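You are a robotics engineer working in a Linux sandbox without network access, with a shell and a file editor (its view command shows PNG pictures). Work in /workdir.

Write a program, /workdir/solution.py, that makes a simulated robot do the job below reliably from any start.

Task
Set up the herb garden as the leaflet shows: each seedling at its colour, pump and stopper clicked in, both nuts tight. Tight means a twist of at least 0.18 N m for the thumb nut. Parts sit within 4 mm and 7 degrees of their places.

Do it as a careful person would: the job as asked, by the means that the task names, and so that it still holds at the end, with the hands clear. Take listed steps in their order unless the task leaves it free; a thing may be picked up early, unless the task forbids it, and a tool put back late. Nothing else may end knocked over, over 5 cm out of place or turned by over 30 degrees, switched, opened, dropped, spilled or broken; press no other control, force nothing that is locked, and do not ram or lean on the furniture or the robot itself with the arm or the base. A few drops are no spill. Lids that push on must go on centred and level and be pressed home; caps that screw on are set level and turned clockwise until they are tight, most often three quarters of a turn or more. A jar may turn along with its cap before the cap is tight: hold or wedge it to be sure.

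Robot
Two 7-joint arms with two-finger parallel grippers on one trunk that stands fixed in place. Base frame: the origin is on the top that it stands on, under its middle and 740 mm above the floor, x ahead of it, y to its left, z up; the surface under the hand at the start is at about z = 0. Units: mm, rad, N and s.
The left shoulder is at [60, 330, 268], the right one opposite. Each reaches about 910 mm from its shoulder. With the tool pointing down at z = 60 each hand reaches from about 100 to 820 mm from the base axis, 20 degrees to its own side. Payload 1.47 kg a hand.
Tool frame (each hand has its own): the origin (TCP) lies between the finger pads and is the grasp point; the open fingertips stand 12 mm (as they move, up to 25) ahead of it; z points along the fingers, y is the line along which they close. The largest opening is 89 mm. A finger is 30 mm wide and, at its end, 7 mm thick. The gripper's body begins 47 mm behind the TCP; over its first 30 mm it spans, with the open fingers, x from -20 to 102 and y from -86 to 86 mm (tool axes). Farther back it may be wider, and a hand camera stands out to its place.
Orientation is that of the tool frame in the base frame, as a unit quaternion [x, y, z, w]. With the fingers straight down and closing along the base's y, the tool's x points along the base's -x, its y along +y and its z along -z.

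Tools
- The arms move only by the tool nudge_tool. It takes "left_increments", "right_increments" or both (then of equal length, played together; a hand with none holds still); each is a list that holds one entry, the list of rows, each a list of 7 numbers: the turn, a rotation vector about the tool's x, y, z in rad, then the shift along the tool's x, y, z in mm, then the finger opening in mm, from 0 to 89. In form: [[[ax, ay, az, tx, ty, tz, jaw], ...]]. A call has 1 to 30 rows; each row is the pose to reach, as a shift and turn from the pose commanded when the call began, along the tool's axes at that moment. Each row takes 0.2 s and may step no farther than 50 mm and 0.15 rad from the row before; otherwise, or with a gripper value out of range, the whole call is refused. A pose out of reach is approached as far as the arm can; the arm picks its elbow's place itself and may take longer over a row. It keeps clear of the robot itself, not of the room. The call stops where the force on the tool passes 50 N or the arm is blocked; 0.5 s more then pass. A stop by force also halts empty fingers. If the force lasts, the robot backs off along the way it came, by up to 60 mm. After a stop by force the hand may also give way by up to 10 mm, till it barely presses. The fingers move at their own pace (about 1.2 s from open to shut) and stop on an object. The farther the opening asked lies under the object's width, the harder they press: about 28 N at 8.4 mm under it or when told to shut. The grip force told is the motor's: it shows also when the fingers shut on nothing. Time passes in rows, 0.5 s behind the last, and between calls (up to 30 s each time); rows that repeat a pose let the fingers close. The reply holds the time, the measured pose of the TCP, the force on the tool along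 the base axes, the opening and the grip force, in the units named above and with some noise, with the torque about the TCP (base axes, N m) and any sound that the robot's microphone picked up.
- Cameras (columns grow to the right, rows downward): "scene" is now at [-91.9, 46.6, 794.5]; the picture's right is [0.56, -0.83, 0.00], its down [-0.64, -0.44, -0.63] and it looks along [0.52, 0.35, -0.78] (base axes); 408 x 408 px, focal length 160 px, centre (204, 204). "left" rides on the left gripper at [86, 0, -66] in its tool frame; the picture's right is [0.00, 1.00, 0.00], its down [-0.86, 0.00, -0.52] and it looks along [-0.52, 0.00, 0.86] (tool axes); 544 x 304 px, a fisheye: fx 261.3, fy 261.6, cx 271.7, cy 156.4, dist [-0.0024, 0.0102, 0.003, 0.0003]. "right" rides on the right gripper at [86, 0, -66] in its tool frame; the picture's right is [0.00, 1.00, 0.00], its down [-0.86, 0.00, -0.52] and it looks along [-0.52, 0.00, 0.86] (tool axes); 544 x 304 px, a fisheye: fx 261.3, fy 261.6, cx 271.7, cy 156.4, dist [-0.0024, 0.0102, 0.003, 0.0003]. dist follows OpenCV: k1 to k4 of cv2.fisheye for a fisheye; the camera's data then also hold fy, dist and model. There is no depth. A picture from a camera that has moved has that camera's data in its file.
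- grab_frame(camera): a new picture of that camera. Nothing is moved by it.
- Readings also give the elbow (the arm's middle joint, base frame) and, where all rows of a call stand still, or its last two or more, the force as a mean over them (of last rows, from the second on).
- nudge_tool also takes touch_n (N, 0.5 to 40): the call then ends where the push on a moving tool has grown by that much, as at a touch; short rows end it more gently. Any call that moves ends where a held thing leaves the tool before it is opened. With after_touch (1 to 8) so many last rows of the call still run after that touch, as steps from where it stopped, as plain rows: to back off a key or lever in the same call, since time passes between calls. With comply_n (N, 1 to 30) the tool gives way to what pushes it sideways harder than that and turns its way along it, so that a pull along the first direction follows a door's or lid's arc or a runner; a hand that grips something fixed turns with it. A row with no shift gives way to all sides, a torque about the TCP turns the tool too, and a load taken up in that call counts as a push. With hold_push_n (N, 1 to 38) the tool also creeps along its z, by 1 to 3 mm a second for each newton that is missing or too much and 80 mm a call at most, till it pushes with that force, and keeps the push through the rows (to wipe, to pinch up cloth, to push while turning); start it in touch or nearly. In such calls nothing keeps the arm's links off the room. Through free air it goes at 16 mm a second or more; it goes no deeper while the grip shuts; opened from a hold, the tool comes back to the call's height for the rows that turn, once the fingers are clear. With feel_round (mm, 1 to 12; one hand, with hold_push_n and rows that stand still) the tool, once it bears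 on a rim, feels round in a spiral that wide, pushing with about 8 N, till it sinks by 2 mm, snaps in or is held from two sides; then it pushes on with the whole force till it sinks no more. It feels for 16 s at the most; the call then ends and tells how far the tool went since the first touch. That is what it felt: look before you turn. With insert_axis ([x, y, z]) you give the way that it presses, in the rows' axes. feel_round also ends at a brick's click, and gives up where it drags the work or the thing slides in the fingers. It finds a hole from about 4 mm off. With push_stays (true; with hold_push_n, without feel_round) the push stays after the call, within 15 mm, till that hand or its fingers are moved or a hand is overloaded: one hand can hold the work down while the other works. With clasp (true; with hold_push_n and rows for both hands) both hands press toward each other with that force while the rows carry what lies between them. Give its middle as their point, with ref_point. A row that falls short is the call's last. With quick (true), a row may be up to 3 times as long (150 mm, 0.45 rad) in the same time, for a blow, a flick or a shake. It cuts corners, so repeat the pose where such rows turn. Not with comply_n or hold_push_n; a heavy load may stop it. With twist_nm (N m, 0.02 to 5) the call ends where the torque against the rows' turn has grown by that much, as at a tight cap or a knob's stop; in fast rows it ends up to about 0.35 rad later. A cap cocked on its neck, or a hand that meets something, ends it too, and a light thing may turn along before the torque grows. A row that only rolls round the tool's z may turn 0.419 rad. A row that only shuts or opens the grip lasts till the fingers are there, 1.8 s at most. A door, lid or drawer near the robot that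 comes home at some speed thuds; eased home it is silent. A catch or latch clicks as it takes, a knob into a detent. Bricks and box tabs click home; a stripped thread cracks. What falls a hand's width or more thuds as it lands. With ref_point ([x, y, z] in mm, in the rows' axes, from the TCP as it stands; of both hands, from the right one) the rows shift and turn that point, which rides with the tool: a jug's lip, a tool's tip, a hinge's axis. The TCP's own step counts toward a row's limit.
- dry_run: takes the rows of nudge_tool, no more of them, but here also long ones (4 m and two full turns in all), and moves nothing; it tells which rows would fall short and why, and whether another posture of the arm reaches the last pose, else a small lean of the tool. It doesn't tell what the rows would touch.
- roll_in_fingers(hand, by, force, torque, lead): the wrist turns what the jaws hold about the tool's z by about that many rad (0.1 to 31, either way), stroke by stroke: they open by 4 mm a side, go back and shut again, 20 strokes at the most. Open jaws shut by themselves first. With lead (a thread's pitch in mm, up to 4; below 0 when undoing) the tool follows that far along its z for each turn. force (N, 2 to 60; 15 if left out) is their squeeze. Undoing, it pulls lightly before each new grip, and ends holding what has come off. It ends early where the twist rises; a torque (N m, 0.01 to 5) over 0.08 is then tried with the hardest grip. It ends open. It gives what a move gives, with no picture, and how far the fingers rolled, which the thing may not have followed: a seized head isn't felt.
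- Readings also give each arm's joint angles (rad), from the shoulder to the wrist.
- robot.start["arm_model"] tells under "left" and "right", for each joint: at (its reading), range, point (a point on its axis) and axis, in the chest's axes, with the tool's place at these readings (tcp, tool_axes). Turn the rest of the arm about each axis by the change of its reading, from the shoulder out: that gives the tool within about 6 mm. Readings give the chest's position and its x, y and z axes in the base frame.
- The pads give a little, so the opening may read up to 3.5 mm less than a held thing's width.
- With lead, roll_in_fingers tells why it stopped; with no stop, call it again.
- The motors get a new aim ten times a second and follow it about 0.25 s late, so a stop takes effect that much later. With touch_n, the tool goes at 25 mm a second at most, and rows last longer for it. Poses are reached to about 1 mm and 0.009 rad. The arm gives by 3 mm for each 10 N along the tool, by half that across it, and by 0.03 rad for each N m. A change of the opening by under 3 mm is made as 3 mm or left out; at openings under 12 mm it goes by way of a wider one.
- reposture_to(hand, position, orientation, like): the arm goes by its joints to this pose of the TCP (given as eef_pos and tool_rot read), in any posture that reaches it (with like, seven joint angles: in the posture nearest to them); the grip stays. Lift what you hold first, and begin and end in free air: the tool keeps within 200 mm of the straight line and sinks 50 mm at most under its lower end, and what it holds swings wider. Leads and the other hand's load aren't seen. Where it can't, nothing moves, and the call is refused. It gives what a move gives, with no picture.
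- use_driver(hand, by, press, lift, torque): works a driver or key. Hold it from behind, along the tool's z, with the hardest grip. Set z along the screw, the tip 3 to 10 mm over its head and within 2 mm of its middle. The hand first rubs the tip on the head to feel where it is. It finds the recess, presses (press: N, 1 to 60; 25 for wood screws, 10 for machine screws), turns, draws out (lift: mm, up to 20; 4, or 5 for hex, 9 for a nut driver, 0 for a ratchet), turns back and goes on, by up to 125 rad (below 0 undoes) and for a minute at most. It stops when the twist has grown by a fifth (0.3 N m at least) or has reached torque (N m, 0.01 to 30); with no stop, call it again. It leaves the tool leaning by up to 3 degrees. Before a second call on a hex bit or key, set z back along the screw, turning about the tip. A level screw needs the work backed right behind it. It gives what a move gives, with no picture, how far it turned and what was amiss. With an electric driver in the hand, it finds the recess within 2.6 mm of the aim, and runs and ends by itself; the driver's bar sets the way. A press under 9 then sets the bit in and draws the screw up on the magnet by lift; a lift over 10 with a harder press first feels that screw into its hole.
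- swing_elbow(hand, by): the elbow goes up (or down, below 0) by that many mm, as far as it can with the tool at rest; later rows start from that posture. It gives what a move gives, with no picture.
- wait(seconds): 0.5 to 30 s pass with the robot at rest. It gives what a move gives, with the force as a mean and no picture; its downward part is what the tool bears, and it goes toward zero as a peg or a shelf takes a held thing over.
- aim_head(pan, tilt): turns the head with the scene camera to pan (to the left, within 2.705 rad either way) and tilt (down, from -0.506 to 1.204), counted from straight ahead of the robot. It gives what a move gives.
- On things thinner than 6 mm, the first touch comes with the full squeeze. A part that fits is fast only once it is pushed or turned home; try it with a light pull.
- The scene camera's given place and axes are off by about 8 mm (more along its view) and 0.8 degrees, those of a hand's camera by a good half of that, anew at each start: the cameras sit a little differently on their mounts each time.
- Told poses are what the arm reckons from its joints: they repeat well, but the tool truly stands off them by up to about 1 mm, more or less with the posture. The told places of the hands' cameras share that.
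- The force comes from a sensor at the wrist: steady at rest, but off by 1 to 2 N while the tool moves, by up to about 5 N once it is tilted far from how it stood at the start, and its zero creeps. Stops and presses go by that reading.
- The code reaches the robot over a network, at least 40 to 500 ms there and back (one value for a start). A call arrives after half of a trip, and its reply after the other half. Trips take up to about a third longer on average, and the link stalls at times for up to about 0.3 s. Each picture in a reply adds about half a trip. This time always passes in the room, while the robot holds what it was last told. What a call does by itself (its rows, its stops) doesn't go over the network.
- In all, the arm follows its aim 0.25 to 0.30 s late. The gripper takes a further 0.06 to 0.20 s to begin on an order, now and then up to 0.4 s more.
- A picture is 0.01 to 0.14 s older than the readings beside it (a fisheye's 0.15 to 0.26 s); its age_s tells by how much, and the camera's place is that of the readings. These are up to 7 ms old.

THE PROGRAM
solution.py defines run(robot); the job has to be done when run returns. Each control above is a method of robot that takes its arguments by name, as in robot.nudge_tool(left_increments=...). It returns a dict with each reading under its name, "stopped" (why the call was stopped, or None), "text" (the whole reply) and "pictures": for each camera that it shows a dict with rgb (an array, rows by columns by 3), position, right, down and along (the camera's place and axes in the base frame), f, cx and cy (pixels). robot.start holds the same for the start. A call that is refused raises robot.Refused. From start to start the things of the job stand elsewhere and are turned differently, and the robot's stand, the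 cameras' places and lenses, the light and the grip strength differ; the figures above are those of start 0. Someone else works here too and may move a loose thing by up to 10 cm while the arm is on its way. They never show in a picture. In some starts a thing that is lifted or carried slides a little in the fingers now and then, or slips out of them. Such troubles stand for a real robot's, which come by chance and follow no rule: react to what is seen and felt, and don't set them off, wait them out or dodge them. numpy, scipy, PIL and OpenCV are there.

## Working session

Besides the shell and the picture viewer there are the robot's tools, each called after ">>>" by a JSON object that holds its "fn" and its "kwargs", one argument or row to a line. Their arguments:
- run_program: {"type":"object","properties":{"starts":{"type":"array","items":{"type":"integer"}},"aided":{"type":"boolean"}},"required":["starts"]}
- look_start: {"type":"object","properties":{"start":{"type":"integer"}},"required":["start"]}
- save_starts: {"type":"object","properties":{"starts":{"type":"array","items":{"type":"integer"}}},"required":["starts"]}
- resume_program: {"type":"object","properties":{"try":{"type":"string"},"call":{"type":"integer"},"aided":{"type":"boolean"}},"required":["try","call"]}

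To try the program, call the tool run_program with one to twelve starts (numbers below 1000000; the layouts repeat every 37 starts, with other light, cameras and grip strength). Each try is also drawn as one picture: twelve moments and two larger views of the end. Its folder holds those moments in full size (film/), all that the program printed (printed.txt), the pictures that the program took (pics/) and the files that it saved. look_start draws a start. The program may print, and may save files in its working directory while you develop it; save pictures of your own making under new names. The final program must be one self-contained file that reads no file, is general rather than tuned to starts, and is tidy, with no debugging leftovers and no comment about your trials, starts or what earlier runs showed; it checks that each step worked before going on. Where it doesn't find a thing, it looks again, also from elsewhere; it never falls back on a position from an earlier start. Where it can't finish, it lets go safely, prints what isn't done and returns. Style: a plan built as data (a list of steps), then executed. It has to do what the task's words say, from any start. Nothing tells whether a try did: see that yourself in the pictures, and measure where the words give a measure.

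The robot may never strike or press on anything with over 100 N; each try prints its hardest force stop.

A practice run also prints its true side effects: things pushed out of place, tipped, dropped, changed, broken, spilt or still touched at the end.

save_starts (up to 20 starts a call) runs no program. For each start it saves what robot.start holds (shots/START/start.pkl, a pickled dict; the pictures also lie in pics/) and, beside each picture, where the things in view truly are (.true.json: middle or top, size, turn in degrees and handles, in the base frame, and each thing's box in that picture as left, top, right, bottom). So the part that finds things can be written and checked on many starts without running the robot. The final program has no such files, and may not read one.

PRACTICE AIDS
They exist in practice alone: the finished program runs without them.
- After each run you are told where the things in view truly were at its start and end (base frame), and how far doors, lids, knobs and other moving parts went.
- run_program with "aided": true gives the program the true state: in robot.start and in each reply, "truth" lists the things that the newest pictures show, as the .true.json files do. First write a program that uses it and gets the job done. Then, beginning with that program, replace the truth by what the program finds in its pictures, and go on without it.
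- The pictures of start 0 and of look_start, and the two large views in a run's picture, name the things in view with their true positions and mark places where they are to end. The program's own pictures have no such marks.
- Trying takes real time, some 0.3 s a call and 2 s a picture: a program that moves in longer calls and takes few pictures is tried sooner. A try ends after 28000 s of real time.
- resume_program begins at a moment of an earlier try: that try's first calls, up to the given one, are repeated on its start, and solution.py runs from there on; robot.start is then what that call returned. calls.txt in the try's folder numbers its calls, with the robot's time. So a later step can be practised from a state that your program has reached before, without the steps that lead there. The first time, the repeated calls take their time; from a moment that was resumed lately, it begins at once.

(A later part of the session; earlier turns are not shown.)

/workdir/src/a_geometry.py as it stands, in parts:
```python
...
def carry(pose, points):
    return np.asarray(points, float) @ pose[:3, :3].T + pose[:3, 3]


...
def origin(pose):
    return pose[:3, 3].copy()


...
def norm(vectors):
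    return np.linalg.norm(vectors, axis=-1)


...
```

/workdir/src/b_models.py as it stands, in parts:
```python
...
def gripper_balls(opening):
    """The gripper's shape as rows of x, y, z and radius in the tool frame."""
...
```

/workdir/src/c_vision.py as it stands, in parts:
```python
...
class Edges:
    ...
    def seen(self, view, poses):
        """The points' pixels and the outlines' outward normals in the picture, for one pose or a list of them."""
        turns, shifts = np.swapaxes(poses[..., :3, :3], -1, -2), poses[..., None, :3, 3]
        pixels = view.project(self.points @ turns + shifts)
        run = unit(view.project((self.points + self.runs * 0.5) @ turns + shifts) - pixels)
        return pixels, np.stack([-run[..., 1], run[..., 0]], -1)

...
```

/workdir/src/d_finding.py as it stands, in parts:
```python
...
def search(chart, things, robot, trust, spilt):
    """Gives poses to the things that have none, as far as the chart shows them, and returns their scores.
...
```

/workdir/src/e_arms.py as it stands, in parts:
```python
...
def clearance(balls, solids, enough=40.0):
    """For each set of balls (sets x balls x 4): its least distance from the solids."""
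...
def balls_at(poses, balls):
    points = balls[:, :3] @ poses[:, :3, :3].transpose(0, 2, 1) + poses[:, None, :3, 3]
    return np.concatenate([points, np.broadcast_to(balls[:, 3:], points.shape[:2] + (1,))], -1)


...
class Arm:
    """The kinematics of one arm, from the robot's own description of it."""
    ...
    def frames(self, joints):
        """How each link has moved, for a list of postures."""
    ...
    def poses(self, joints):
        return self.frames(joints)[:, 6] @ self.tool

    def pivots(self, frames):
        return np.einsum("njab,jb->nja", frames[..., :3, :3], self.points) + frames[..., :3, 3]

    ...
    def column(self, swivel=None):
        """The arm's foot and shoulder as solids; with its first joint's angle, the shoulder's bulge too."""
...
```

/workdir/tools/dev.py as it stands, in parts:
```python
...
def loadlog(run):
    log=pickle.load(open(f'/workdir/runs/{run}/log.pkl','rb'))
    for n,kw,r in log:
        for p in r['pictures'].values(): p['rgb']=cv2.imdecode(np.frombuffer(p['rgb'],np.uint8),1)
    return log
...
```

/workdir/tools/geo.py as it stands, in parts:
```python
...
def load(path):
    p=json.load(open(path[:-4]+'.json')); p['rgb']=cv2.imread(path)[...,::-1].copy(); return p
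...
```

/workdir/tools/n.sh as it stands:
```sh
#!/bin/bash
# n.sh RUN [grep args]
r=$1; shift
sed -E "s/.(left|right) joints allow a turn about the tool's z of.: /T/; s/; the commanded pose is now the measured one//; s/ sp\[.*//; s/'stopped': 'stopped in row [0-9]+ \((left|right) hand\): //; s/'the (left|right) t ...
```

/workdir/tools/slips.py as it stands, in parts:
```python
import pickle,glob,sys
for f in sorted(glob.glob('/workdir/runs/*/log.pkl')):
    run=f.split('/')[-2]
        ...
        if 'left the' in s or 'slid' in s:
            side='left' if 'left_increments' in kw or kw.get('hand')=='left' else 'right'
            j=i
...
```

```bash
cd /workdir; tools/n.sh 026_start0 | tail -42; tools/n.sh 026_start10 | sed -n '/STEP deck/,/STEP stopper/p'; python3 - <<'E'
exec(open('tools/dev.py').read())
log=loadlog('026_start16')
for i in (114,115,116,123,124):
    n,kw,r=log[i]; print(i,n,r['left_eef_pos'],r['left_joint angles'],r['right_eef_pos'],r['right_joint angles']); 
print(log[116][2]['text'])
for run,i in(('026_start17',119),('026_start19',378)):
    log=loadlog(run)
    for j in range(i-3,i+3):
        n,kw,r=log[j]; print(j,n,{k:np.round(v,2) for k,v in kw.items()if k in('position','like')},r['left_eef_pos'],r['left_joint angles'],r['right_eef_pos'],r['right_joint angles'])
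E
```

```text
 618  1136 locate lamp q0.84 n45 [-0.0 -0.9 0.0][0.0 0.0 -0.3] at [163.8 573.6 196.0] T[0.2 -1.6 0.0]t0
 618  1136 locate stud q0.75 n37 [0.2 -0.3 0.0] at [160.9 737.4 212.0]
 623  1146 lowered left p[161.1 738.4 244.2] F[0.1 0.2 0.3] M[-0.06 0.05 -0.02] w28.1 g25.4 off[0.1 0.6 0.2] 
 625  1150 pick nut left c0.1 pitch 0 at [160.9 737.4 216.0]
 628  1152 locate nut q0.70 n89 [0.4 -0.0 0.0] at [160.8 737.0 216.0] T[0.2 -0.0 -0.5]t0
 630  1157 locate nut q0.58 n124 [-0.1 0.2 0.0] at [161.0 737.0 216.0] T[-0.0 -0.0 -0.5]t0
 633  1216 rolled left p[159.2 736.6 244.2] F[0.3 0.4 -0.1] M[-0.03 0.05 -0.01] w42.1 g0.0 off {'fingers rolled': 14.992, 'strokes': 6}
 634  1278 rolled left p[159.5 736.9 242.1] F[0.5 0.4 -0.4] M[-0.05 0.09 -0.03] w42.1 g0.1 off {'fingers rolled': 14.992, 'strokes': 6}
 635  1324 rolled left p[159.6 736.9 241.1] F[0.1 0.6 -0.6] M[-0.07 0.03 -0.02] w42.1 g0.2 off {'stopped': 'the twist at the wrist rose to the torque asked for', 'fingers rolled': 8.081, 'strokes': 6}
 638  1329 locate lamp q0.57 n212 [0.7 1.8 0.0][0.0 0.0 1.4] at [165.7 572.6 196.0] T[-0.7 -0.6 0.0]t0
 638  1329 locate nut q0.58 n99 [0.7 0.9 0.0] at [159.6 735.4 210.0] T[0.4 0.6 -0.5]t0
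 638  1329 STEP nut
 638  1329 pick nut left c3.6 pitch 0 at [403.9 367.5 0.0]
 642  1335 locate nut q0.75 n89 [0.2 0.3 0.0] at [404.1 367.8 0.0] T[-0.1 -0.8 0.5]t0
 644  1340 locate nut q0.55 n124 [0.1 0.1 0.0] at [404.3 367.9 0.0] T[-0.3 -0.9 0.5]t0
 647  1346 gripped left p[404.0 367.5 28.3] F[0.2 0.5 -0.2] M[-0.06 0.03 -0.02] w27.3 g24.8 off[-0.3 -0.4 -0.1] 
 653  1355 load nut q0.61 n25 [-1.4 0.2 0.0][0.0 -0.1 0.0] T[-0.5 0.1 0.4]t0
 653  1355 load nut q0.66 n21 [0.2 0.3 -5.8][0.0 -24.5 0.0] T[-0.5 0.1 0.4]t0
 653  1355 locate lamp q0.75 n199 [0.7 0.1 0.0] at [165.9 571.9 196.0] T[-0.9 0.1 0.0]t0
 655  1358 load nut q0.58 n30 [-1.4 0.3 0.0] T[-1.0 0.2 0.4]t0
 655  1358 load nut q0.42 n32 [-0.2 0.3 -6.3][0.0 -23.1 0.0] T[-1.0 0.2 0.4]t0
 655  1358 locate lamp q0.66 n177 [-0.2 0.1 0.0][0.0 0.0 0.1] at [165.9 572.1 196.0] T[-0.9 -0.1 0.0]t0
 655  1358 locate stud q0.74 n37 [-1.3 -0.5 0.0] at [172.4 409.5 212.0]
 660  1366 lowered left p[173.0 409.8 251.8] F[0.1 0.3 -0.1] M[-0.04 0.03 -0.02] w26.9 g24.0 off[0.2 0.1 7.5] 
 661  1376 felt left p[168.2 410.3 243.9] F[0.1 0.4 -0.1] M[-0.03 0.07 -0.02] w26.9 g24.2 off {SANK', T[1.222, -0.873], went: [-4.9, 0.1, -8.0], 'stopped in row 2 (left hand)': 'it sank and bears again, or is h
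 662  1377 lowered left p[168.3 410.2 243.9] F[0.0 0.1 0.0] M[-0.03 0.05 -0.02] w26.9 g23.6 off[0.1 -0.1 -0.4] 
 664  1381 pick nut left c4.7 pitch 0 at [172.4 409.5 216.0]
 667  1384 locate nut q0.61 n57 [1.5 -2.2 0.0] at [170.0 410.5 216.0] T[0.0 -0.5 0.5]t1
 669  1388 locate nut q0.61 n66 [-0.7 -0.0 0.0] at [170.6 411.0 216.0] T[-0.6 -1.0 0.5]t1
 672  1458 rolled left p[169.0 410.5 245.3] F[0.0 0.0 -0.3] M[0.01 0.02 -0.02] w40.6 g0.0 off {'fingers rolled': 8.378, 'strokes': 8}
 673  1520 rolled left p[168.8 410.6 245.5] F[-0.2 0.2 -0.4] M[-0.02 -0.02 -0.01] w42.1 g0.0 off {'fingers rolled': 7.156, 'strokes': 7}
 674  1583 rolled left p[168.1 410.3 245.3] F[-0.1 0.4 -0.5] M[-0.05 -0.01 -0.01] w41.7 g0.0 off {'fingers rolled': 7.156, 'strokes': 7}
 675  1647 rolled left p[168.8 410.2 244.6] F[-0.2 0.4 -0.5] M[-0.04 -0.02 -0.02] w42.1 g0.1 off {'fingers rolled': 7.33, 'strokes': 7}
 676  1711 rolled left p[168.2 410.3 244.3] F[-0.3 0.4 -0.5] M[-0.04 -0.05 -0.02] w40.6 g0.0 off {'fingers rolled': 7.33, 'strokes': 7}
 677  1713 TROUBLE the nut is not where it was
 687  1726 locate nut q0.75 n224 [1.7 -0.2 -6.0][-0.1 1.2 -0.0] at [169.0 410.2 210.0] T[0.1 -0.1 0.5]t0
 687  1726 pick nut left c6.6 pitch 0 at [171.2 409.7 216.0]
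 691  1731 locate nut q0.75 n87 [-0.4 0.3 0.0] at [171.5 410.1 216.0] T[-2.5 -0.1 -5.5]t0
 693  1735 locate nut q0.72 n122 [0.1 1.6 0.0] at [173.1 410.1 216.0] T[-4.1 -0.1 -5.5]t0
 696  1754 rolled left p[171.5 410.7 247.1] F[-0.2 0.7 -0.6] M[-0.09 -0.02 -0.01] w42.1 g0.2 off {'stopped': 'the twist at the wrist rose to the torque asked for', 'fingers rolled': 0.471, 'strokes': 2}
 699  1759 locate lamp q0.75 n218 [2.2 -0.2 0.0][0.0 0.0 -0.2] at [166.0 571.8 196.0] T[-1.0 0.2 0.0]t0
 699  1759 locate nut q0.58 n75 [-1.9 -2.6 0.0] at [169.8 409.7 210.0] T[0.2 0.3 0.5]t0
  31    58 STEP deck
  37    65 locate tank q0.87 n480 [0.7 -0.2 0.0][0.0 0.0 0.1] at [275.6 268.2 0.0] T[0.4 -1.2 -0.0]t0
  37    65 pick deck left c5.5 pitch 20 at [338.9 557.5 14.7]
  42    72 locate deck q0.80 n514 [1.0 -1.2 -1.1][-0.5 0.3 -0.1] at [339.8 556.3 13.7] T[0.2 0.6 0.3]t0
  44    78 locate deck q0.77 n483 [-0.0 0.2 0.0][0.1 -0.0 0.1] at [339.8 556.5 13.7] T[0.2 0.4 0.3]t0
  47    84 gripped left p[335.7 598.7 56.6] F[0.1 0.0 0.4] M[-0.02 0.06 -0.03] w12.0 g27.4 off[-0.8 0.3 0.5] 
  53    95 load deck q0.23 n538 [-0.5 1.4 -0.3][-0.0 -0.6 0.0] T[0.9 0.7 -10.3]t6
  53    95 load deck q0.26 n545 [2.3 0.5 -7.7][-0.0 -4.9 0.0] T[0.9 0.7 -10.3]t6
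  59   106 TROUBLE the deck does not go in
  61   107 load deck q0.21 n537 [-0.2 0.8 -0.1][0.0 0.1 -0.0] T[0.5 -0.7 -8.7]t4
  61   107 load deck q0.37 n545 [2.5 0.6 -5.7][-0.0 -3.7 0.0] T[0.5 -0.7 -8.7]t4
  67   118 TROUBLE the deck does not go in
  71   124 load deck q0.22 n536 [0.4 0.8 0.3][0.0 0.6 -0.0] T[1.4 -1.0 -7.0]t2
  71   124 load deck q0.66 n524 [1.1 -0.1 -8.6][0.0 1.1 -0.0] T[1.4 -1.0 -7.0]t2
  73   130 lowered left p[357.7 746.4 49.9] F[-0.4 0.2 1.1] M[0.02 -0.18 0.01] w12.0 g27.9 off[0.4 0.1 -4.6] 
  82   142 locate tank q0.86 n436 [0.2 0.0 0.0] at [275.6 268.4 0.0] T[0.4 -1.4 -0.0]t0
  82   142 pick deck left c5.6 pitch 20 at [399.0 754.0 0.0]
  87   150 locate deck q0.78 n515 [0.2 -1.4 -0.7][0.1 0.1 0.4] at [400.4 754.2 -0.7] T[0.6 -0.2 0.7]t0
  89   155 locate deck q0.74 n486 [-0.4 -0.1 0.2][-0.0 0.2 -0.0] at [400.5 753.8 -0.5] T[0.5 0.1 0.5]t0
  92   162 gripped left p[358.8 748.8 42.0] F[-0.6 -0.3 0.7] M[-0.27 -0.02 -0.07] w12.0 g28.1 off[-0.2 -0.2 -0.0] 
  98   171 load deck q0.83 n538 [-0.1 -1.3 -0.0][-0.0 0.1 -0.0] T[-0.5 -1.0 -0.4]t0
  98   171 load deck q0.71 n536 [0.2 -0.6 0.8] T[-0.5 -1.0 -0.4]t0
 101   176 dipped left p[234.0 264.9 121.4] F[-0.1 -0.2 -1.4] M[0.01 0.03 -0.01] w12.0 g28.1 off[-0.5 0.1 -0.1] 
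 102   178 slid left p[241.9 270.5 121.6] F[-0.5 -1.7 -1.5] M[-0.05 0.00 -0.15] w12.3 g27.7 off[0.4 -0.7 0.1] 
 103   181 levelled left p[235.7 269.6 107.5] F[0.1 0.1 -0.7] M[-0.11 -0.04 0.02] w12.0 g28.1 off[-0.2 0.2 0.5] 
 107   186 lowered left p[235.7 268.3 102.7] F[0.0 0.1 0.4] M[-0.05 0.02 0.00] w12.0 g28.2 off[0.3 -0.7 0.2] 
 112   194 locate tank q0.90 n131 [2.6 -2.2 0.0][0.0 0.0 0.5] at [278.0 270.8 0.0] T[1.0 -0.8 -0.0]t0
 112   194 locate deck q0.62 n497 [-1.1 -1.3 0.0] at [279.2 269.6 60.0] T[-0.2 -0.6 -0.0]t0
 112   194 STEP stopper
114 nudge_tool [183.4, 326.9, 131.9] [-0.686, -0.67, 0.012, 2.95, 0.342, 1.492, 0.408] [60.1, -729.4, 499.7] [-1.552, -0.099, -0.016, 1.349, -0.003, 1.892, 0.005]Traceback (most recent call last):
  File "<stdin>", line 4, in <module>
KeyError: 'left_eef_pos'
```

```bash
cd /workdir; python3 - <<'E'
exec(open('tools/dev.py').read())
def P(log,j):
    n,kw,r=log[j]
    if 'left_eef_pos' in r: print(j,n,{k:np.round(v,2) for k,v in kw.items()if k in('position','like')},r['left_eef_pos'],r['left_joint angles'],r['right_eef_pos'],r['right_joint angles'])
log=loadlog('026_start16')
for i in (113,114,116,122,124): P(log,i)
print(log[116][2]['text']); print(log[124][2]['text'][:600])
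print(log[0][2]['arm_model']['left']['range'])
for run,i in(('026_start17',119),('026_start19',378)):
    log=loadlog(run); print(run)
    for j in range(i-3,i+3): P(log,j)
E
grep -h refused runs/02*/notes.txt | cut -c1-150; grep -l refused runs/02*/notes.txt
```

```text
113 reposture_to {'position': array([183.26, 327.2 , 131.18]), 'like': array([-0.68, -0.67,  0.  ,  2.95,  0.34,  1.49,  0.4 ])} [183.0, 326.8, 130.6] [-0.686, -0.677, 0.005, 2.958, 0.344, 1.487, 0.398] [60.1, -729.6, 499.6] [-1.552, -0.099, -0.016, 1.349, -0.003, 1.892, 0.005]
114 nudge_tool {} [183.4, 326.9, 131.9] [-0.686, -0.67, 0.012, 2.95, 0.342, 1.492, 0.408] [60.1, -729.4, 499.7] [-1.552, -0.099, -0.016, 1.349, -0.003, 1.892, 0.005]
116 nudge_tool {} [183.6, 327.0, 103.6] [-0.682, -0.578, 0.005, 2.993, 0.363, 1.365, 0.367] [60.1, -729.5, 499.7] [-1.552, -0.099, -0.016, 1.349, -0.003, 1.892, 0.005]
122 nudge_tool {} [182.6, 326.5, 163.6] [-0.648, -0.766, -0.058, 2.906, 0.311, 1.611, -2.665] [60.1, -729.5, 499.7] [-1.552, -0.099, -0.016, 1.349, -0.003, 1.892, 0.005]
124 nudge_tool {} [183.4, 326.2, 103.9] [-0.609, -0.583, -0.065, 2.995, 0.332, 1.354, -2.744] [60.1, -729.5, 499.7] [-1.552, -0.099, -0.016, 1.349, -0.003, 1.892, 0.005]
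time_s: 287.7
left_eef_pos: [183.6, 327.0, 103.6]
left_tool_rot: [0.764, 0.545, -0.281, 0.201]
left_contact_force: [-0.2, -0.6, -0.6]
left_moment: [-0.01, 0.06, 0.03]
left_gripper_width: 49.9
left_grip_force: 0.0
left_joint angles: [-0.682, -0.578, 0.005, 2.993, 0.363, 1.365, 0.367]
left_elbow: [-30.0, 256.9, 541.9]
left hand out of reach, approached as far as the arm can: row 7 (row 7: the arm would meet the robot's body; short by 5.0 mm and 0.0 rad)
right_eef_pos: [60.1, -729.5, 499.7]
right_tool_rot: [-0.707, 0.708, 0.0, -0.001]
right_contact_force: [-0.3, -0.3, -0.1]
right_moment: [0.06, -0.03, 0.0]
right_gripper_width: 88.8
right_grip_force: 0.0
right_joint angles: [-1.552, -0.099, -0.016, 1.349, -0.003, 1.892, 0.005]
right_elbow: [60.1, -352.9, 565.0]
left joints allow a turn about the tool's z of: [2.269, 0.0]
chest position: [0.1, -0.0, 268.1]
chest axes: [[1.0, 0.0, 0.0], [0.0, 1.0, 0.0], [0.0, 0.0, 1.0]]
head pan, tilt: [0.627, 1.073]
time_s: 334.8
left_eef_pos: [183.4, 326.2, 103.9]
left_tool_rot: [-0.542, 0.767, -0.199, -0.281]
left_contact_force: [0.2, -0.8, -0.6]
left_moment: [0.01, 0.1, -0.01]
left_gripper_width: 49.9
left_grip_force: 0.0
left_joint angles: [-0.609, -0.583, -0.065, 2.995, 0.332, 1.354, -2.744]
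left_elbow: [-38.0, 266.0, 541.9]
left hand out of reach, approached as far as the arm can: row 13 (row 13: the arm would meet the robot's body; short by 4.0 mm and 0.0 rad)
right_eef_pos: [60.1, -729.5, 499.7]
right_tool_rot: [-0.707, 0.708, 0.0, -0.001]
right_contact_force: [-0.1, -0.1, 0.0]
right_moment: [0.04
[[-3.05433, 3.05433], [-2.02458, 2.05949], [-3.05433, 3.05433], [-0.05236, 3.15905], [-3.05433, 3.05433], [-1.65806, 3.10669], [-3.05433, 3.05433]]
026_start17
116 reposture_to {'position': array([  51.74, -170.1 ,  210.  ]), 'like': array([ 1.62, -1.26,  0.  ,  2.91, -0.  ,  1.49, -0.61])} [61.2, 730.4, 499.5] [-1.574, -0.098, 0.005, 1.347, 0.002, 1.892, 0.0] [51.7, -170.1, 209.6] [1.637, -1.267, -0.014, 2.916, -0.01, 1.492, -0.597]
117 reposture_to {'position': array([ 134.43, -188.28,  210.  ]), 'like': array([ 1.09, -1.26,  0.  ,  2.91, -0.  ,  1.49,  0.79])} [61.2, 730.4, 499.5] [-1.574, -0.098, 0.005, 1.347, 0.002, 1.892, 0.0] [134.4, -187.8, 209.6] [1.049, -1.257, 0.031, 2.911, 0.026, 1.491, 0.757]
118 reposture_to {'position': array([273.32,   2.65, 266.65]), 'like': array([ 1.09, -0.66,  0.  ,  2.73, -0.57,  0.55,  0.79])} [61.1, 730.4, 499.5] [-1.574, -0.098, 0.005, 1.347, 0.002, 1.892, 0.0] [274.3, 2.9, 266.9] [1.056, -0.656, 0.026, 2.733, -0.538, 0.532, 0.759]
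119 reposture_to {'position': array([242.07, -16.23, 155.61]), 'like': array([ 0.98, -0.25,  0.01,  2.52,  0.15,  0.89, -0.87])} [61.1, 730.4, 499.5] [-1.574, -0.098, 0.005, 1.347, 0.002, 1.892, 0.0] [242.2, -16.4, 155.3] [0.958, -0.244, 0.028, 2.517, 0.154, 0.895, -0.871]
120 reposture_to {'position': array([160.56,  45.28, 124.69]), 'like': array([ 0.9 ,  0.16,  0.  ,  2.3 ,  0.83,  1.26, -2.49])} [61.1, 730.5, 499.4] [-1.574, -0.098, 0.005, 1.347, 0.002, 1.892, 0.0] [160.4, 45.6, 124.6] [0.906, 0.162, -0.009, 2.304, 0.833, 1.253, -2.496]
121 nudge_tool {} [61.1, 730.4, 499.5] [-1.574, -0.098, 0.005, 1.347, 0.002, 1.892, 0.0] [160.7, 45.5, 101.4] [0.904, 0.22, -0.002, 2.304, 0.845, 1.216, -2.534]
026_start19
375 nudge_tool {} [568.9, -251.6, 108.9] [0.827, 1.035, -0.031, 0.911, 0.244, 0.901, 2.512] [58.9, -730.0, 500.4] [-1.548, -0.096, -0.024, 1.342, 0.0, 1.895, 0.002]
376 nudge_tool {} [569.0, -251.4, 177.7] [0.826, 0.997, -0.042, 0.784, 0.232, 1.063, 2.545] [58.9, -730.0, 500.4] [-1.548, -0.096, -0.024, 1.342, 0.0, 1.895, 0.002]
377 reposture_to {'position': array([502.16, -78.83, 230.6 ]), 'like': array([ 0.68,  0.32, -0.02,  1.69,  0.34,  0.99,  1.98])} [501.9, -79.0, 230.6] [0.632, 0.321, 0.031, 1.684, 0.316, 0.991, 1.995] [59.0, -729.9, 500.4] [-1.548, -0.096, -0.024, 1.342, 0.0, 1.895, 0.002]
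378 reposture_to {'position': array([327.64,  99.96, 175.8 ]), 'like': array([ 0.53, -0.36,  0.  ,  2.59,  0.44,  0.92,  1.41])} [327.3, 99.8, 176.1] [0.538, -0.363, -0.01, 2.595, 0.442, 0.915, 1.41] [59.0, -730.0, 500.4] [-1.548, -0.096, -0.024, 1.342, 0.0, 1.897, 0.002]
379 nudge_tool {} [328.3, 100.5, 175.7] [0.534, -0.353, -0.012, 2.583, 0.436, 0.927, 1.414] [58.9, -730.1, 500.4] [-1.548, -0.096, -0.024, 1.342, 0.0, 1.895, 0.002]
 105   252 TROUBLE reposture_to was refused: it found no way there; nothing moved
 144   334 TROUBLE reposture_to was refused: it found no way there; nothing moved
 119   288 TROUBLE reposture_to was refused: it found no way there; nothing moved
 378   740 TROUBLE reposture_to was refused: it found no way there; nothing moved
runs/024_start14/notes.txt
runs/024_start8/notes.txt
runs/026_start17/notes.txt
runs/026_start19/notes.txt
```

View /workdir/runs/026_start16/film.png

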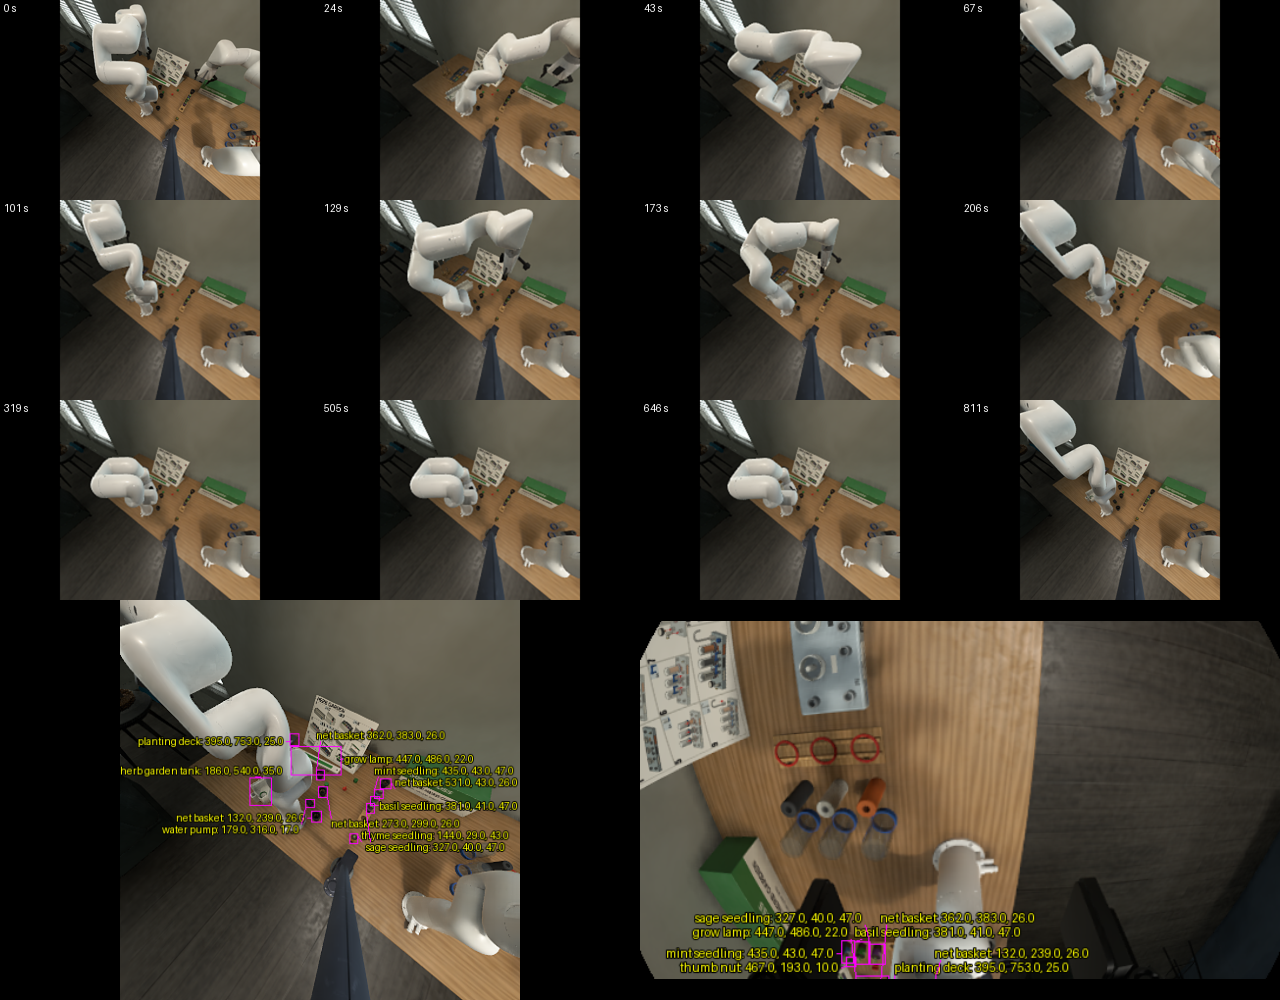

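```bash
cd /workdir; cat > /tmp/self.py <<'E'
exec(open('tools/dev.py').read())
import re
rows=[]
for f in sorted(glob.glob('runs/*/log.pkl')):
    log=pickle.load(open(f,'rb')); arms={s:Arm(log[0][2],s) for s in('left','right')}
    for i,(n,kw,r) in enumerate(log):
        for s in arms:
            if s+'_joint angles' in r and (kw.get('hand')==s or s+'_increments' in kw):
                m=re.search(s+r' hand out of reach.*',r['text'])
                rows.append((f.split('/')[1],i,s,np.array(r[s+'_joint angles']),m[0] if m else ''))
    del log
pickle.dump((rows,arms),open('/tmp/rows.pkl','wb'))
for run,i,s,q,m in rows:
    if m: print(run,i,s,q,re.sub(r'.*\(row','',m)[:80])
E
python3 /tmp/self.py | grep -v "026_start16" | tail -40
```

```text
014_start57 42 left [-1.01 -0.28 -0.74  1.81 -0.18  1.54  1.42] left hand out of reach, approached as far as the arm can: row 1
014_start57 64 left [ 0.65 -0.38  0.51  2.26 -0.14  1.66  2.49] left hand out of reach, approached as far as the arm can: row 1
014_start57 70 right [-0.33 -0.18  1.33  1.99  0.19  1.21  0.58] right hand out of reach, approached as far as the arm can: row 1
014_start57 74 right [ 0.24 -0.15  0.79  2.25  0.41  1.09 -1.99] right hand out of reach, approached as far as the arm can: row 1
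014_start57 78 right [ 0.52 -0.27  0.6   2.38  0.18  0.99  2.4 ] right hand out of reach, approached as far as the arm can: row 1
014_start64 9 left [ 0.36 -0.21  0.34  1.82  0.07  1.52  1.4 ] left hand out of reach, approached as far as the arm can: row 1
014_start64 13 left [-0.65  0.25 -0.29  1.3   0.07  1.59 -0.58] left hand out of reach, approached as far as the arm can: row 1
014_start64 17 left [ 0.75  0.65  0.65  0.77 -0.39  1.81  0.5 ] left hand out of reach, approached as far as the arm can: row 1
014_start64 27 left [-0.76  0.46 -0.52  1.04  0.22  1.69  0.89] left hand out of reach, approached as far as the arm can: row 1
014_start64 37 left [-0.11 -0.22 -1.04  1.71 -0.19  1.54 -1.84] left hand out of reach, approached as far as the arm can: row 1
014_start64 54 right [ 0.5  -0.68  0.2   2.57  0.14  1.24  1.31] right hand out of reach, approached as far as the arm can: row 1
014_start64 62 right [ 0.52 -0.77 -0.08  2.68  0.5   1.3  -1.79] right hand out of reach, approached as far as the arm can: row 1
014_start70 16 left [-0.06 -0.18  2.47  1.43  0.11  1.57 -0.02] left hand out of reach, approached as far as the arm can: row 1
014_start71 12 left [ 0.3   0.2  -0.45  1.36  0.13  1.34 -0.14] left hand out of reach, approached as far as the arm can: row 1
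014_start71 19 right [ 2.39 -0.85  0.15  2.27  0.12  1.71 -0.98] right hand out of reach, approached as far as the arm can: row 1
014_start71 25 left [-0.25  0.45 -0.23  1.01  0.1   1.69  0.95] left hand out of reach, approached as far as the arm can: row 1
014_start71 31 right [ 1.98  0.21  0.7   1.41 -0.14  1.57  0.23] right hand out of reach, approached as far as the arm can: row 1
014_start71 38 left [ 0.2   0.04  0.4   1.55 -0.02  1.55 -0.79] left hand out of reach, approached as far as the arm can: row 1
014_start71 42 left [ 1.28 -0.85  0.1   2.37 -0.1   1.1   0.34] left hand out of reach, approached as far as the arm can: row 1
014_start71 46 left [-0.14  0.12 -0.78  1.5   0.08  1.56  1.88] left hand out of reach, approached as far as the arm can: row 1
014_start71 52 left [ 0.57 -0.03 -0.5   2.14  0.1   1.27 -2.75] left hand out of reach, approached as far as the arm can: row 1
014_start71 55 left [ 0.62 -0.18 -0.42  2.32 -0.08  0.98 -0.78] left hand out of reach, approached as far as the arm can: row 1
014_start71 63 right [ 1.15 -0.05 -0.53  2.12 -0.03  1.06  0.98] right hand out of reach, approached as far as the arm can: row 1
014_start71 70 right [ 1.33  0.82 -0.48  1.21 -0.15  1.41  2.04] right hand out of reach, approached as far as the arm can: row 1
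014_start71 73 right [ 0.95 -0.41 -0.24  2.46 -0.11  1.07  2.88] right hand out of reach, approached as far as the arm can: row 1
016_start23 516 left [ 1.13 -1.67  0.43  3.06  0.09  1.57  1.08]  3: the arm would meet the robot's body; short by 7.0 mm and 0.0 rad)
016_start6 455 left [ 1.18  1.02  0.02  0.38 -0.12  1.4   0.29]  1: the arm is stretched; short by 6.0 mm and 0.0 rad)
017_start2 139 left [ 1.88 -2.02 -0.51  2.38 -1.02  2.61 -3.06]  10: joint 2, 7 at its end (1 is at the shoulder); short by 2.0 mm and 0.157 rad
017_start2 140 left [ 1.89 -2.02 -0.51  2.37 -1.02  2.61 -3.07]  1: joint 2, 7 at its end (1 is at the shoulder); short by 2.0 mm and 0.122 rad)
018_start18 122 right [1.22 0.69 0.01 0.99 0.4  1.11 2.24]  2: the arm would meet the other arm; short by 39.0 mm and 0.0 rad)
018_start18 123 right [1.22 0.69 0.01 0.99 0.4  1.11 2.24]  1: the arm would meet the other arm; short by 5.0 mm and 0.0 rad)
018_start18 124 right [1.22 0.69 0.01 0.99 0.4  1.11 2.24]  1: the arm would meet the other arm; short by 5.0 mm and 0.0 rad)
018_start18 125 right [1.22 0.69 0.01 0.99 0.4  1.11 2.24]  1: the arm would meet the other arm; short by 5.0 mm and 0.0 rad)
018_start18 126 right [1.22 0.69 0.01 0.99 0.4  1.11 2.24]  1: the arm would meet the other arm; short by 5.0 mm and 0.0 rad)
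018_start18 127 right [1.22 0.69 0.01 0.99 0.4  1.11 2.24]  1: the arm would meet the other arm; short by 5.0 mm and 0.0 rad)
018_start18 128 right [1.22 0.69 0.01 0.99 0.4  1.11 2.24]  1: the arm would meet the other arm; short by 5.0 mm and 0.0 rad)
018_start18 129 right [1.22 0.69 0.01 0.99 0.4  1.11 2.24]  1: the arm would meet the other arm; short by 5.0 mm and 0.0 rad)
023_start15 22 right [ 0.32  1.1  -0.01  0.31 -0.03  1.85 -2.58]  9: the arm is stretched; short by 16.0 mm and 0.0 rad)
023_start18 93 left [ 1.05  1.12  0.05  0.36  0.05  1.55 -1.54]  8: the arm is stretched; short by 3.0 mm and 0.0 rad)
024_start11 595 right [ 1.2   0.9   0.01  0.42 -0.09  1.99 -0.44]  6: the arm is stretched; short by 14.0 mm and 0.0 rad)
```

```bash
cd /workdir; python3 - <<'E'
exec(open('tools/dev.py').read())
rows,arms=pickle.load(open('/tmp/rows.pkl','rb'))
out=[]
for run,i,s,q,m in rows:
    if q[3]>2.7 and run>'015':
        a=arms[s]; fr=a.frames(q[None]); pv=a.pivots(fr)[0]; T=a.poses(q[None])[0]
        w=pv[5]-a.base; fl=carry(T,(0,0,-200))-a.base
        out.append((round(norm(w[:2])),run,i,s,q,w.round(),round(norm(fl[:2])),round(fl[2]),'BODY' if 'body' in m else ''))
out.sort(key=lambda r:r[0]); last=None;n=0
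for r in out:
    if (r[1],r[0]//4)!=last and n<45: print(*r); n+=1
    last=(r[1],r[0]//4)
print(arms['left'].points-arms['left'].base,origin(arms['left'].tool)-arms['left'].base)
E
```

```text
59 026_start0 661 left [-0.62 -1.35 -0.02  2.83 -0.01  1.66 -0.06] [ 46.  38. 491.] 135 444 
60 022_start6 734 right [ 0.67 -1.31 -0.01  2.76  0.47  1.44 -1.08] [ 48.  36. 512.] 146 490 
61 026_start0 671 left [-0.61 -1.34 -0.01  2.82 -0.01  1.66 -0.04] [ 49.  37. 494.] 137 447 
67 021_start3 667 left [ 0.93 -1.32 -0.05  2.83 -0.05  1.62 -1.08] [ 49. -46. 488.] 143 442 
68 021_start3 656 left [ 0.82 -1.31  0.02  2.83  0.01  1.62  0.57] [ 43. -52. 490.] 144 444 
70 016_start23 513 left [ 1.2  -1.71  0.48  3.13  0.13  1.56  1.12] [-46. -52. 392.] 123 361 
70 021_start3 653 left [ 0.82 -1.28  0.01  2.78  0.01  1.64  0.57] [ 46. -53. 504.] 146 457 
70 026_start0 674 left [-0.2  -1.41 -0.23  2.82 -0.22  1.72 -0.45] [ 33.  62. 492.] 134 445 
71 016_start23 516 left [ 1.13 -1.67  0.43  3.06  0.09  1.57  1.08] [-47. -54. 415.] 123 384 BODY
71 026_start0 673 left [-0.16 -1.42 -0.25  2.82 -0.24  1.72 -0.58] [ 32.  64. 491.] 134 445 
72 016_start3 600 left [ 0.78 -1.26  0.01  2.76  0.02  1.67  0.52] [ 49. -53. 510.] 147 461 
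72 021_start3 668 left [ 1.14 -1.35 -0.18  2.84 -0.17  1.64 -1.54] [ 61. -38. 486.] 143 439 
72 026_start0 676 left [-0.18 -1.41 -0.24  2.82 -0.23  1.72 -0.46] [ 33.  63. 491.] 135 444 
73 016_start3 599 left [ 0.78 -1.26  0.01  2.76  0.03  1.67  0.52] [ 49. -54. 510.] 148 461 
73 026_start0 672 left [-0.13 -1.41 -0.26  2.82 -0.25  1.73 -0.72] [ 34.  64. 492.] 135 445 
74 016_start3 598 left [ 0.78 -1.25  0.01  2.75  0.03  1.68  0.52] [ 51. -53. 511.] 148 461 
75 021_start3 666 left [ 1.23 -1.35 -0.21  2.82 -0.21  1.66 -1.52] [ 65. -37. 490.] 144 444 
76 016_start23 511 left [ 0.82 -1.52  0.32  2.83  0.14  1.66  0.87] [-39. -65. 487.] 125 453 
83 022_start6 831 right [ 2.5  -1.22  0.04  2.76  0.04  1.6  -0.64] [-71.  42. 507.] 159 460 
83 025_start9 245 left [-0.65 -1.27 -0.01  2.92 -0.01  1.49 -0.3 ] [ 65.  52. 457.] 159 410 
84 016_start23 340 left [ 1.09 -1.26  0.02  2.92  0.02  1.49  0.01] [ 36. -76. 456.] 160 410 
84 016_start3 602 left [ 1.26 -1.32 -0.25  2.79 -0.22  1.7  -1.01] [ 75. -37. 497.] 148 449 
84 022_start6 832 right [ 1.62 -1.21  0.02  2.75  0.02  1.6   0.12] [-10.  84. 507.] 160 460 
84 024_start9 172 left [ 2.24 -1.21  0.    2.76  0.    1.6  -0.12] [-53. -66. 507.] 160 460 
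84 025_start8 291 right [ 0.33 -1.21  0.01  2.75  0.01  1.6   0.21] [ 79.  29. 507.] 161 460 
84 025_start9 249 left [ 2.34 -1.27  0.03  2.92  0.03  1.49 -0.71] [-63. -56. 456.] 160 410 
84 026_start17 116 right [ 1.64 -1.27 -0.01  2.92 -0.01  1.49 -0.6 ] [ -3.  84. 456.] 160 409 
85 016_start23 341 left [ 1.78 -1.26  0.03  2.91  0.03  1.49 -0.04] [-23. -81. 457.] 161 410 
85 022_start6 834 right [-0.15 -1.21  0.02  2.75  0.01  1.6   1.61] [ 84.  -8. 507.] 161 460 
85 024_start9 171 left [ 1.41 -1.21  0.04  2.76  0.03  1.6   1.21] [  4. -85. 507.] 160 460 
85 025_start8 290 right [-0.53 -1.21  0.    2.75  0.    1.6   0.86] [ 73. -43. 507.] 161 460 
85 025_start9 247 left [ 0.86 -1.26 -0.    2.91 -0.    1.49 -0.5 ] [ 55. -64. 457.] 161 410 
86 026_start17 117 right [ 1.05 -1.26  0.03  2.91  0.03  1.49  0.76] [ 37.  77. 457.] 161 410 
94 016_start23 565 left [ 2.34 -1.21  0.03  2.88 -0.08  1.56 -0.58] [-70. -62. 462.] 165 408 
95 015_start23 108 left [ 2.03 -1.16  0.02  2.74  0.02  1.57 -0.76] [-47. -83. 508.] 171 461 
96 025_start12 547 left [-0.49 -1.21 -0.02  2.95 -0.02  1.4  -0.49] [ 82.  49. 438.] 172 391 
97 016_start23 91 left [ 2.01 -1.15  0.02  2.74  0.02  1.55 -0.77] [-47. -86. 507.] 174 461 
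97 017_start6 94 left [ 0.63 -1.2  -0.    2.97  0.35  1.43 -1.79] [ 78. -57. 430.] 171 380 
97 025_start12 550 left [-0.49 -1.2  -0.02  2.97 -0.03  1.38 -0.49] [ 83.  49. 431.] 173 384 
98 016_start23 570 left [ 2.34 -1.19  0.06  2.96 -0.07  1.49 -0.56] [-76. -62. 434.] 169 379 
100 016_start23 92 left [ 2.01 -1.14  0.03  2.73  0.02  1.55 -0.77] [-48. -87. 508.] 176 461 
101 026_start17 543 left [-0.73 -1.16  0.01  2.84  0.01  1.46  2.06] [ 78.  65. 473.] 178 426 
103 016_start23 507 left [ 0.72 -1.12  0.03  2.7   0.18  1.72  0.76] [ 71. -75. 516.] 171 458 
104 026_start17 544 left [-0.73 -1.15  0.02  2.83  0.02  1.46  2.07] [ 80.  66. 475.] 179 427 
106 025_start12 589 left [-0.5  -1.15  0.01  2.96  0.    1.33 -2.08] [ 94.  50. 429.] 182 382 
[[   0.      0.    267.9 ]
 [   0.      0.    267.9 ]
 [   0.05   -0.01  560.94]
 [  52.49    0.    560.91]
 [ -25.06   -0.03  903.41]
 [ -25.06   -0.03  903.41]
 [-101.1     0.04 1000.48]] [-101.17    0.05 1150.28]
```

```bash
cd /workdir; python3 - <<'E'
exec(open('tools/dev.py').read())
rows,arms=pickle.load(open('/tmp/rows.pkl','rb'))
out=[]
for run,i,s,q,m in rows:
    if q[3]>2.85 and run>'015':
        a=arms[s]; fr=a.frames(q[None]); pv=a.pivots(fr)[0]; T=a.poses(q[None])[0]; sh=pv[0]
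        ax=carry(T,np.c_[np.zeros((9,2)),np.linspace(-260,-100,9)])
        d=norm(ax-sh)
        out.append((round(d.min()),run,i,s,q,round(norm(pv[5]-sh)),d.round(),'BODY' if 'body' in m else ''))
out.sort(key=lambda r:r[0]); last=None;n=0
for r in out:
    if (r[1],r[0]//2,r[-1])!=last and n<32: print(*r); n+=1
    last=(r[1],r[0]//2,r[-1])
E
```

```text
129 016_start23 513 left [ 1.2  -1.71  0.48  3.13  0.13  1.56  1.12] 142 [194. 179. 166. 154. 144. 136. 131. 129. 130.] 
132 016_start23 516 left [ 1.13 -1.67  0.43  3.06  0.09  1.57  1.08] 163 [212. 197. 183. 169. 158. 148. 140. 135. 132.] BODY
132 016_start23 517 left [ 1.13 -1.67  0.43  3.06  0.09  1.57  1.08] 163 [212. 197. 183. 169. 158. 148. 140. 135. 132.] 
146 016_start23 512 left [ 0.84 -1.56  0.36  2.91  0.17  1.64  0.89] 208 [251. 234. 218. 203. 189. 176. 164. 154. 146.] 
155 026_start16 190 left [-0.65 -0.78 -0.06  2.88  0.31  1.65 -2.66] 215 [257. 241. 225. 211. 197. 184. 173. 163. 155.] 
156 026_start16 129 left [-0.68 -0.78 -0.02  2.87  0.32  1.67  0.46] 219 [260. 244. 228. 213. 199. 186. 174. 164. 156.] 
158 016_start23 570 left [ 2.34 -1.19  0.06  2.96 -0.07  1.49 -0.56] 193 [245. 230. 215. 202. 190. 179. 170. 163. 158.] 
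158 026_start16 153 left [-0.65 -0.76 -0.05  2.9   0.31  1.61 -2.66] 210 [254. 239. 224. 209. 196. 184. 174. 165. 158.] 
159 016_start23 567 left [ 2.34 -1.19  0.05  2.95 -0.08  1.5  -0.57] 197 [248. 232. 218. 204. 192. 181. 172. 164. 159.] 
160 016_start23 572 left [ 2.33 -1.18  0.05  2.96 -0.07  1.48 -0.56] 193 [245. 230. 216. 203. 191. 180. 172. 165. 160.] 
162 016_start23 565 left [ 2.34 -1.21  0.03  2.88 -0.08  1.56 -0.58] 215 [263. 247. 231. 217. 203. 190. 179. 169. 162.] 
164 016_start23 355 left [ 1.71 -0.95  0.11  2.89  0.05  1.53 -0.09] 213 [262. 246. 231. 217. 204. 191. 181. 171. 164.] 
165 025_start9 245 left [-0.65 -1.27 -0.01  2.92 -0.01  1.49 -0.3 ] 206 [257. 242. 227. 214. 201. 189. 179. 171. 165.] 
165 026_start17 116 right [ 1.64 -1.27 -0.01  2.92 -0.01  1.49 -0.6 ] 206 [257. 242. 227. 213. 201. 189. 179. 171. 165.] 
166 016_start23 229 left [ 1.77 -0.92  0.06  2.96  0.03  1.44 -0.05] 194 [248. 234. 220. 207. 195. 185. 177. 170. 166.] 
166 021_start3 501 left [ 0.85 -1.1   0.01  2.89 -0.01  1.51 -0.17] 213 [262. 247. 232. 218. 205. 193. 182. 173. 166.] 
166 025_start9 247 left [ 0.86 -1.26 -0.    2.91 -0.    1.49 -0.5 ] 208 [259. 243. 229. 215. 202. 191. 181. 172. 166.] 
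166 026_start17 117 right [ 1.05 -1.26  0.03  2.91  0.03  1.49  0.76] 208 [259. 243. 229. 215. 202. 191. 181. 172. 166.] 
167 016_start23 223 left [ 1.76 -0.91  0.06  2.98  0.04  1.41 -0.05] 188 [244. 230. 216. 204. 193. 184. 176. 171. 167.] 
167 021_start3 499 left [ 0.86 -1.1   0.02  2.89 -0.01  1.52 -0.17] 214 [264. 248. 233. 219. 206. 193. 183. 174. 167.] 
167 026_start16 113 left [-0.69 -0.68  0.01  2.96  0.34  1.49  0.4 ] 194 [244. 230. 217. 204. 193. 184. 176. 171. 167.] 
168 016_start23 224 left [ 1.78 -0.91  0.04  2.97  0.02  1.41 -0.04] 189 [245. 230. 217. 205. 194. 185. 177. 171. 168.] 
168 016_start3 528 left [ 0.85 -1.09  0.02  2.88 -0.01  1.52 -0.2 ] 216 [265. 250. 235. 221. 207. 195. 184. 175. 168.] 
168 026_start16 114 left [-0.69 -0.67  0.01  2.95  0.34  1.49  0.41] 196 [246. 232. 219. 206. 195. 185. 177. 172. 168.] 
170 016_start23 347 left [ 1.77 -0.89  0.05  3.    0.03  1.36 -0.06] 180 [238. 224. 212. 200. 191. 182. 176. 172. 170.] 
171 026_start0 234 left [-0.62 -0.67 -0.06  2.87  0.3   1.56 -2.7 ] 219 [266. 250. 235. 222. 209. 197. 187. 178. 171.] 
172 017_start6 94 left [ 0.63 -1.2  -0.    2.97  0.35  1.43 -1.79] 189 [242. 228. 216. 204. 194. 186. 179. 175. 172.] 
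173 025_start12 547 left [-0.49 -1.21 -0.02  2.95 -0.02  1.4  -0.49] 195 [251. 237. 224. 211. 200. 191. 183. 177. 173.] 
175 017_start23 88 left [ 2.   -1.07  0.09  2.89  0.13  1.48  0.46] 215 [266. 251. 237. 223. 211. 200. 190. 182. 175.] 
176 016_start23 147 left [ 0.4  -0.89 -0.01  2.88  0.12  1.48  0.38] 218 [269. 254. 239. 226. 213. 202. 191. 183. 176.] 
178 016_start23 226 left [ 1.77 -0.83  0.05  3.04  0.03  1.26 -0.05] 169 [231. 219. 208. 198. 190. 184. 180. 178. 178.] 
178 026_start16 140 left [-0.61 -0.59 -0.07  3.    0.33  1.36 -2.75] 183 [239. 227. 215. 204. 195. 188. 183. 179. 178.] BODY
```

```bash
cd /workdir; python3 - <<'E'
exec(open('tools/dev.py').read())
rows,arms=pickle.load(open('/tmp/rows.pkl','rb'))
out=[]
for run,i,s,q,m in rows:
    a=arms[s]; T=a.poses(q[None])
    if norm(T[0,:2,3]-a.base[:2])<260 and T[0,2,3]<200 and run>'015':
        B=balls_at(T,gripper_balls(50)); c=[clearance(B,[x],80)[0] for x in a.column()]
        pv=a.pivots(a.frames(q[None]))[0]
        ax=carry(T[0],np.c_[np.zeros((5,2)),[0,-50,-100,-150,-200]])-a.base
        out.append((round(c[1]),run,i,s,q,np.round(c),norm(ax[:,:2]).round(),ax[:,2].round(),(round(norm((pv[5]-a.base)[:2])),round(pv[5,2])),'BODY' if 'body' in m else ''))
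out.sort(key=lambda r:r[0]); seen=set();n=0
for r in out:
    k=(r[1],r[0]//4,r[-1])
    if k not in seen and n<24: print(*r); n+=1
    seen.add(k)
E
```

```text
20 026_start16 140 left [-0.61 -0.59 -0.07  3.    0.33  1.36 -2.75] [55 20  9] [123. 136. 155. 178. 204.] [104. 143. 181. 219. 257.] (168, 338) BODY
20 026_start16 141 left [-0.61 -0.59 -0.07  3.    0.33  1.36 -2.75] [55 20  9] [123. 136. 155. 178. 204.] [104. 143. 181. 219. 257.] (168, 338) 
24 026_start16 142 left [-0.64 -0.77 -0.06  2.88  0.31  1.65 -2.66] [80 24  5] [123. 137. 156. 179. 204.] [173. 212. 250. 288. 327.] (167, 406) 
31 016_start23 513 left [ 1.2  -1.71  0.48  3.13  0.13  1.56  1.12] [80 31 -1] [146. 137. 130. 125. 123.] [175. 222. 268. 314. 361.] (70, 392) 
31 026_start0 209 left [-0.56 -0.62 -0.05  2.85  0.27  1.55 -2.75] [80 31 17] [132. 150. 173. 199. 226.] [156. 195. 233. 271. 310.] (191, 391) 
32 016_start23 515 left [ 1.2  -1.71  0.48  3.13  0.13  1.56  1.12] [80 32 -1] [146. 137. 130. 125. 123.] [176. 222. 268. 315. 361.] (70, 393) 
32 026_start0 208 left [-0.56 -0.62 -0.05  2.84  0.27  1.55 -2.75] [80 32 18] [133. 152. 175. 200. 227.] [156. 195. 233. 272. 310.] (192, 391) 
39 024_start14 299 left [ 1.23 -0.61  0.04  2.93  0.01  1.35 -0.04] [61 39 36] [120. 145. 170. 196. 221.] [110. 154. 197. 240. 283.] (179, 362) 
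40 024_start14 294 left [ 1.24 -0.76  0.03  2.79 -0.    1.62 -0.04] [80 40 24] [121. 146. 171. 196. 220.] [180. 224. 267. 311. 354.] (177, 433) 
42 026_start0 526 left [-0.37 -0.96 -0.02  2.84 -0.13  1.6  -0.34] [80 42 26] [136. 150. 165. 181. 196.] [194. 241. 288. 335. 382.] (139, 451) 
42 026_start17 355 left [-2.31 -0.41 -0.06  2.95  0.11  1.12  0.19] [35 42 48] [136. 159. 183. 207. 232.] [ 69. 112. 155. 198. 241.] (189, 320) 
43 023_start7 188 left [ 0.79 -0.76  0.01  2.77  0.01  1.66  0.01] [80 43 27] [123. 148. 173. 198. 223.] [190. 234. 277. 320. 364.] (180, 442) 
43 024_start13 400 left [-0.57 -0.72 -0.01  2.78 -0.03  1.61 -0.03] [80 43 27] [126. 151. 177. 202. 227.] [180. 223. 266. 309. 353.] (184, 431) 
44 016_start23 226 left [ 1.77 -0.83  0.05  3.04  0.03  1.26 -0.05] [60 44 29] [132. 148. 164. 180. 197.] [104. 151. 198. 246. 293.] (140, 362) 
44 016_start23 516 left [ 1.13 -1.67  0.43  3.06  0.09  1.57  1.08] [80 44 -1] [147. 137. 130. 125. 123.] [199. 245. 291. 338. 384.] (71, 415) BODY
44 024_start13 123 left [-0.07 -0.52  0.01  2.93  0.2   1.23  0.26] [48 44 47] [141. 162. 184. 207. 230.] [ 94. 137. 180. 223. 266.] (186, 344) 
44 026_start17 349 left [-2.33 -0.71 -0.06  2.77  0.09  1.59  0.24] [80 44 28] [138. 161. 184. 208. 232.] [181. 225. 268. 311. 355.] (188, 432) 
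45 024_start9 178 left [ 2.58 -0.58  0.06  2.93  0.04  1.3  -0.01] [56 45 41] [126. 151. 175. 200. 224.] [102. 146. 189. 233. 276.] (181, 355) 
47 026_start0 220 left [ 0.96 -0.43  0.06  2.96  0.03  1.13 -0.03] [35 47 45] [129. 154. 179. 204. 229.] [ 68. 112. 155. 198. 241.] (187, 320) 
48 026_start0 215 left [ 0.98 -0.72  0.04  2.77  0.02  1.61 -0.02] [80 48 32] [129. 154. 179. 204. 229.] [180. 223. 267. 310. 353.] (186, 432) 
49 016_start23 347 left [ 1.77 -0.89  0.05  3.    0.03  1.36 -0.06] [75 49 27] [130. 146. 163. 179. 195.] [124. 171. 218. 265. 312.] (139, 382) 
50 025_start9 285 left [ 1.24 -0.42  0.06  2.95  0.01  1.13 -0.03] [38 50 48] [131. 156. 181. 206. 231.] [ 69. 112. 156. 199. 242.] (189, 321) 
51 026_start17 325 left [-1.74 -0.69 -0.04  2.76  0.01  1.6   0.07] [80 51 35] [135. 160. 185. 210. 235.] [181. 224. 267. 311. 354.] (192, 432) 
52 016_start23 153 left [ 0.41 -0.72 -0.01  3.    0.15  1.21  0.33] [58 52 44] [147. 162. 178. 194. 211.] [102. 148. 195. 241. 288.] (156, 358) 
```

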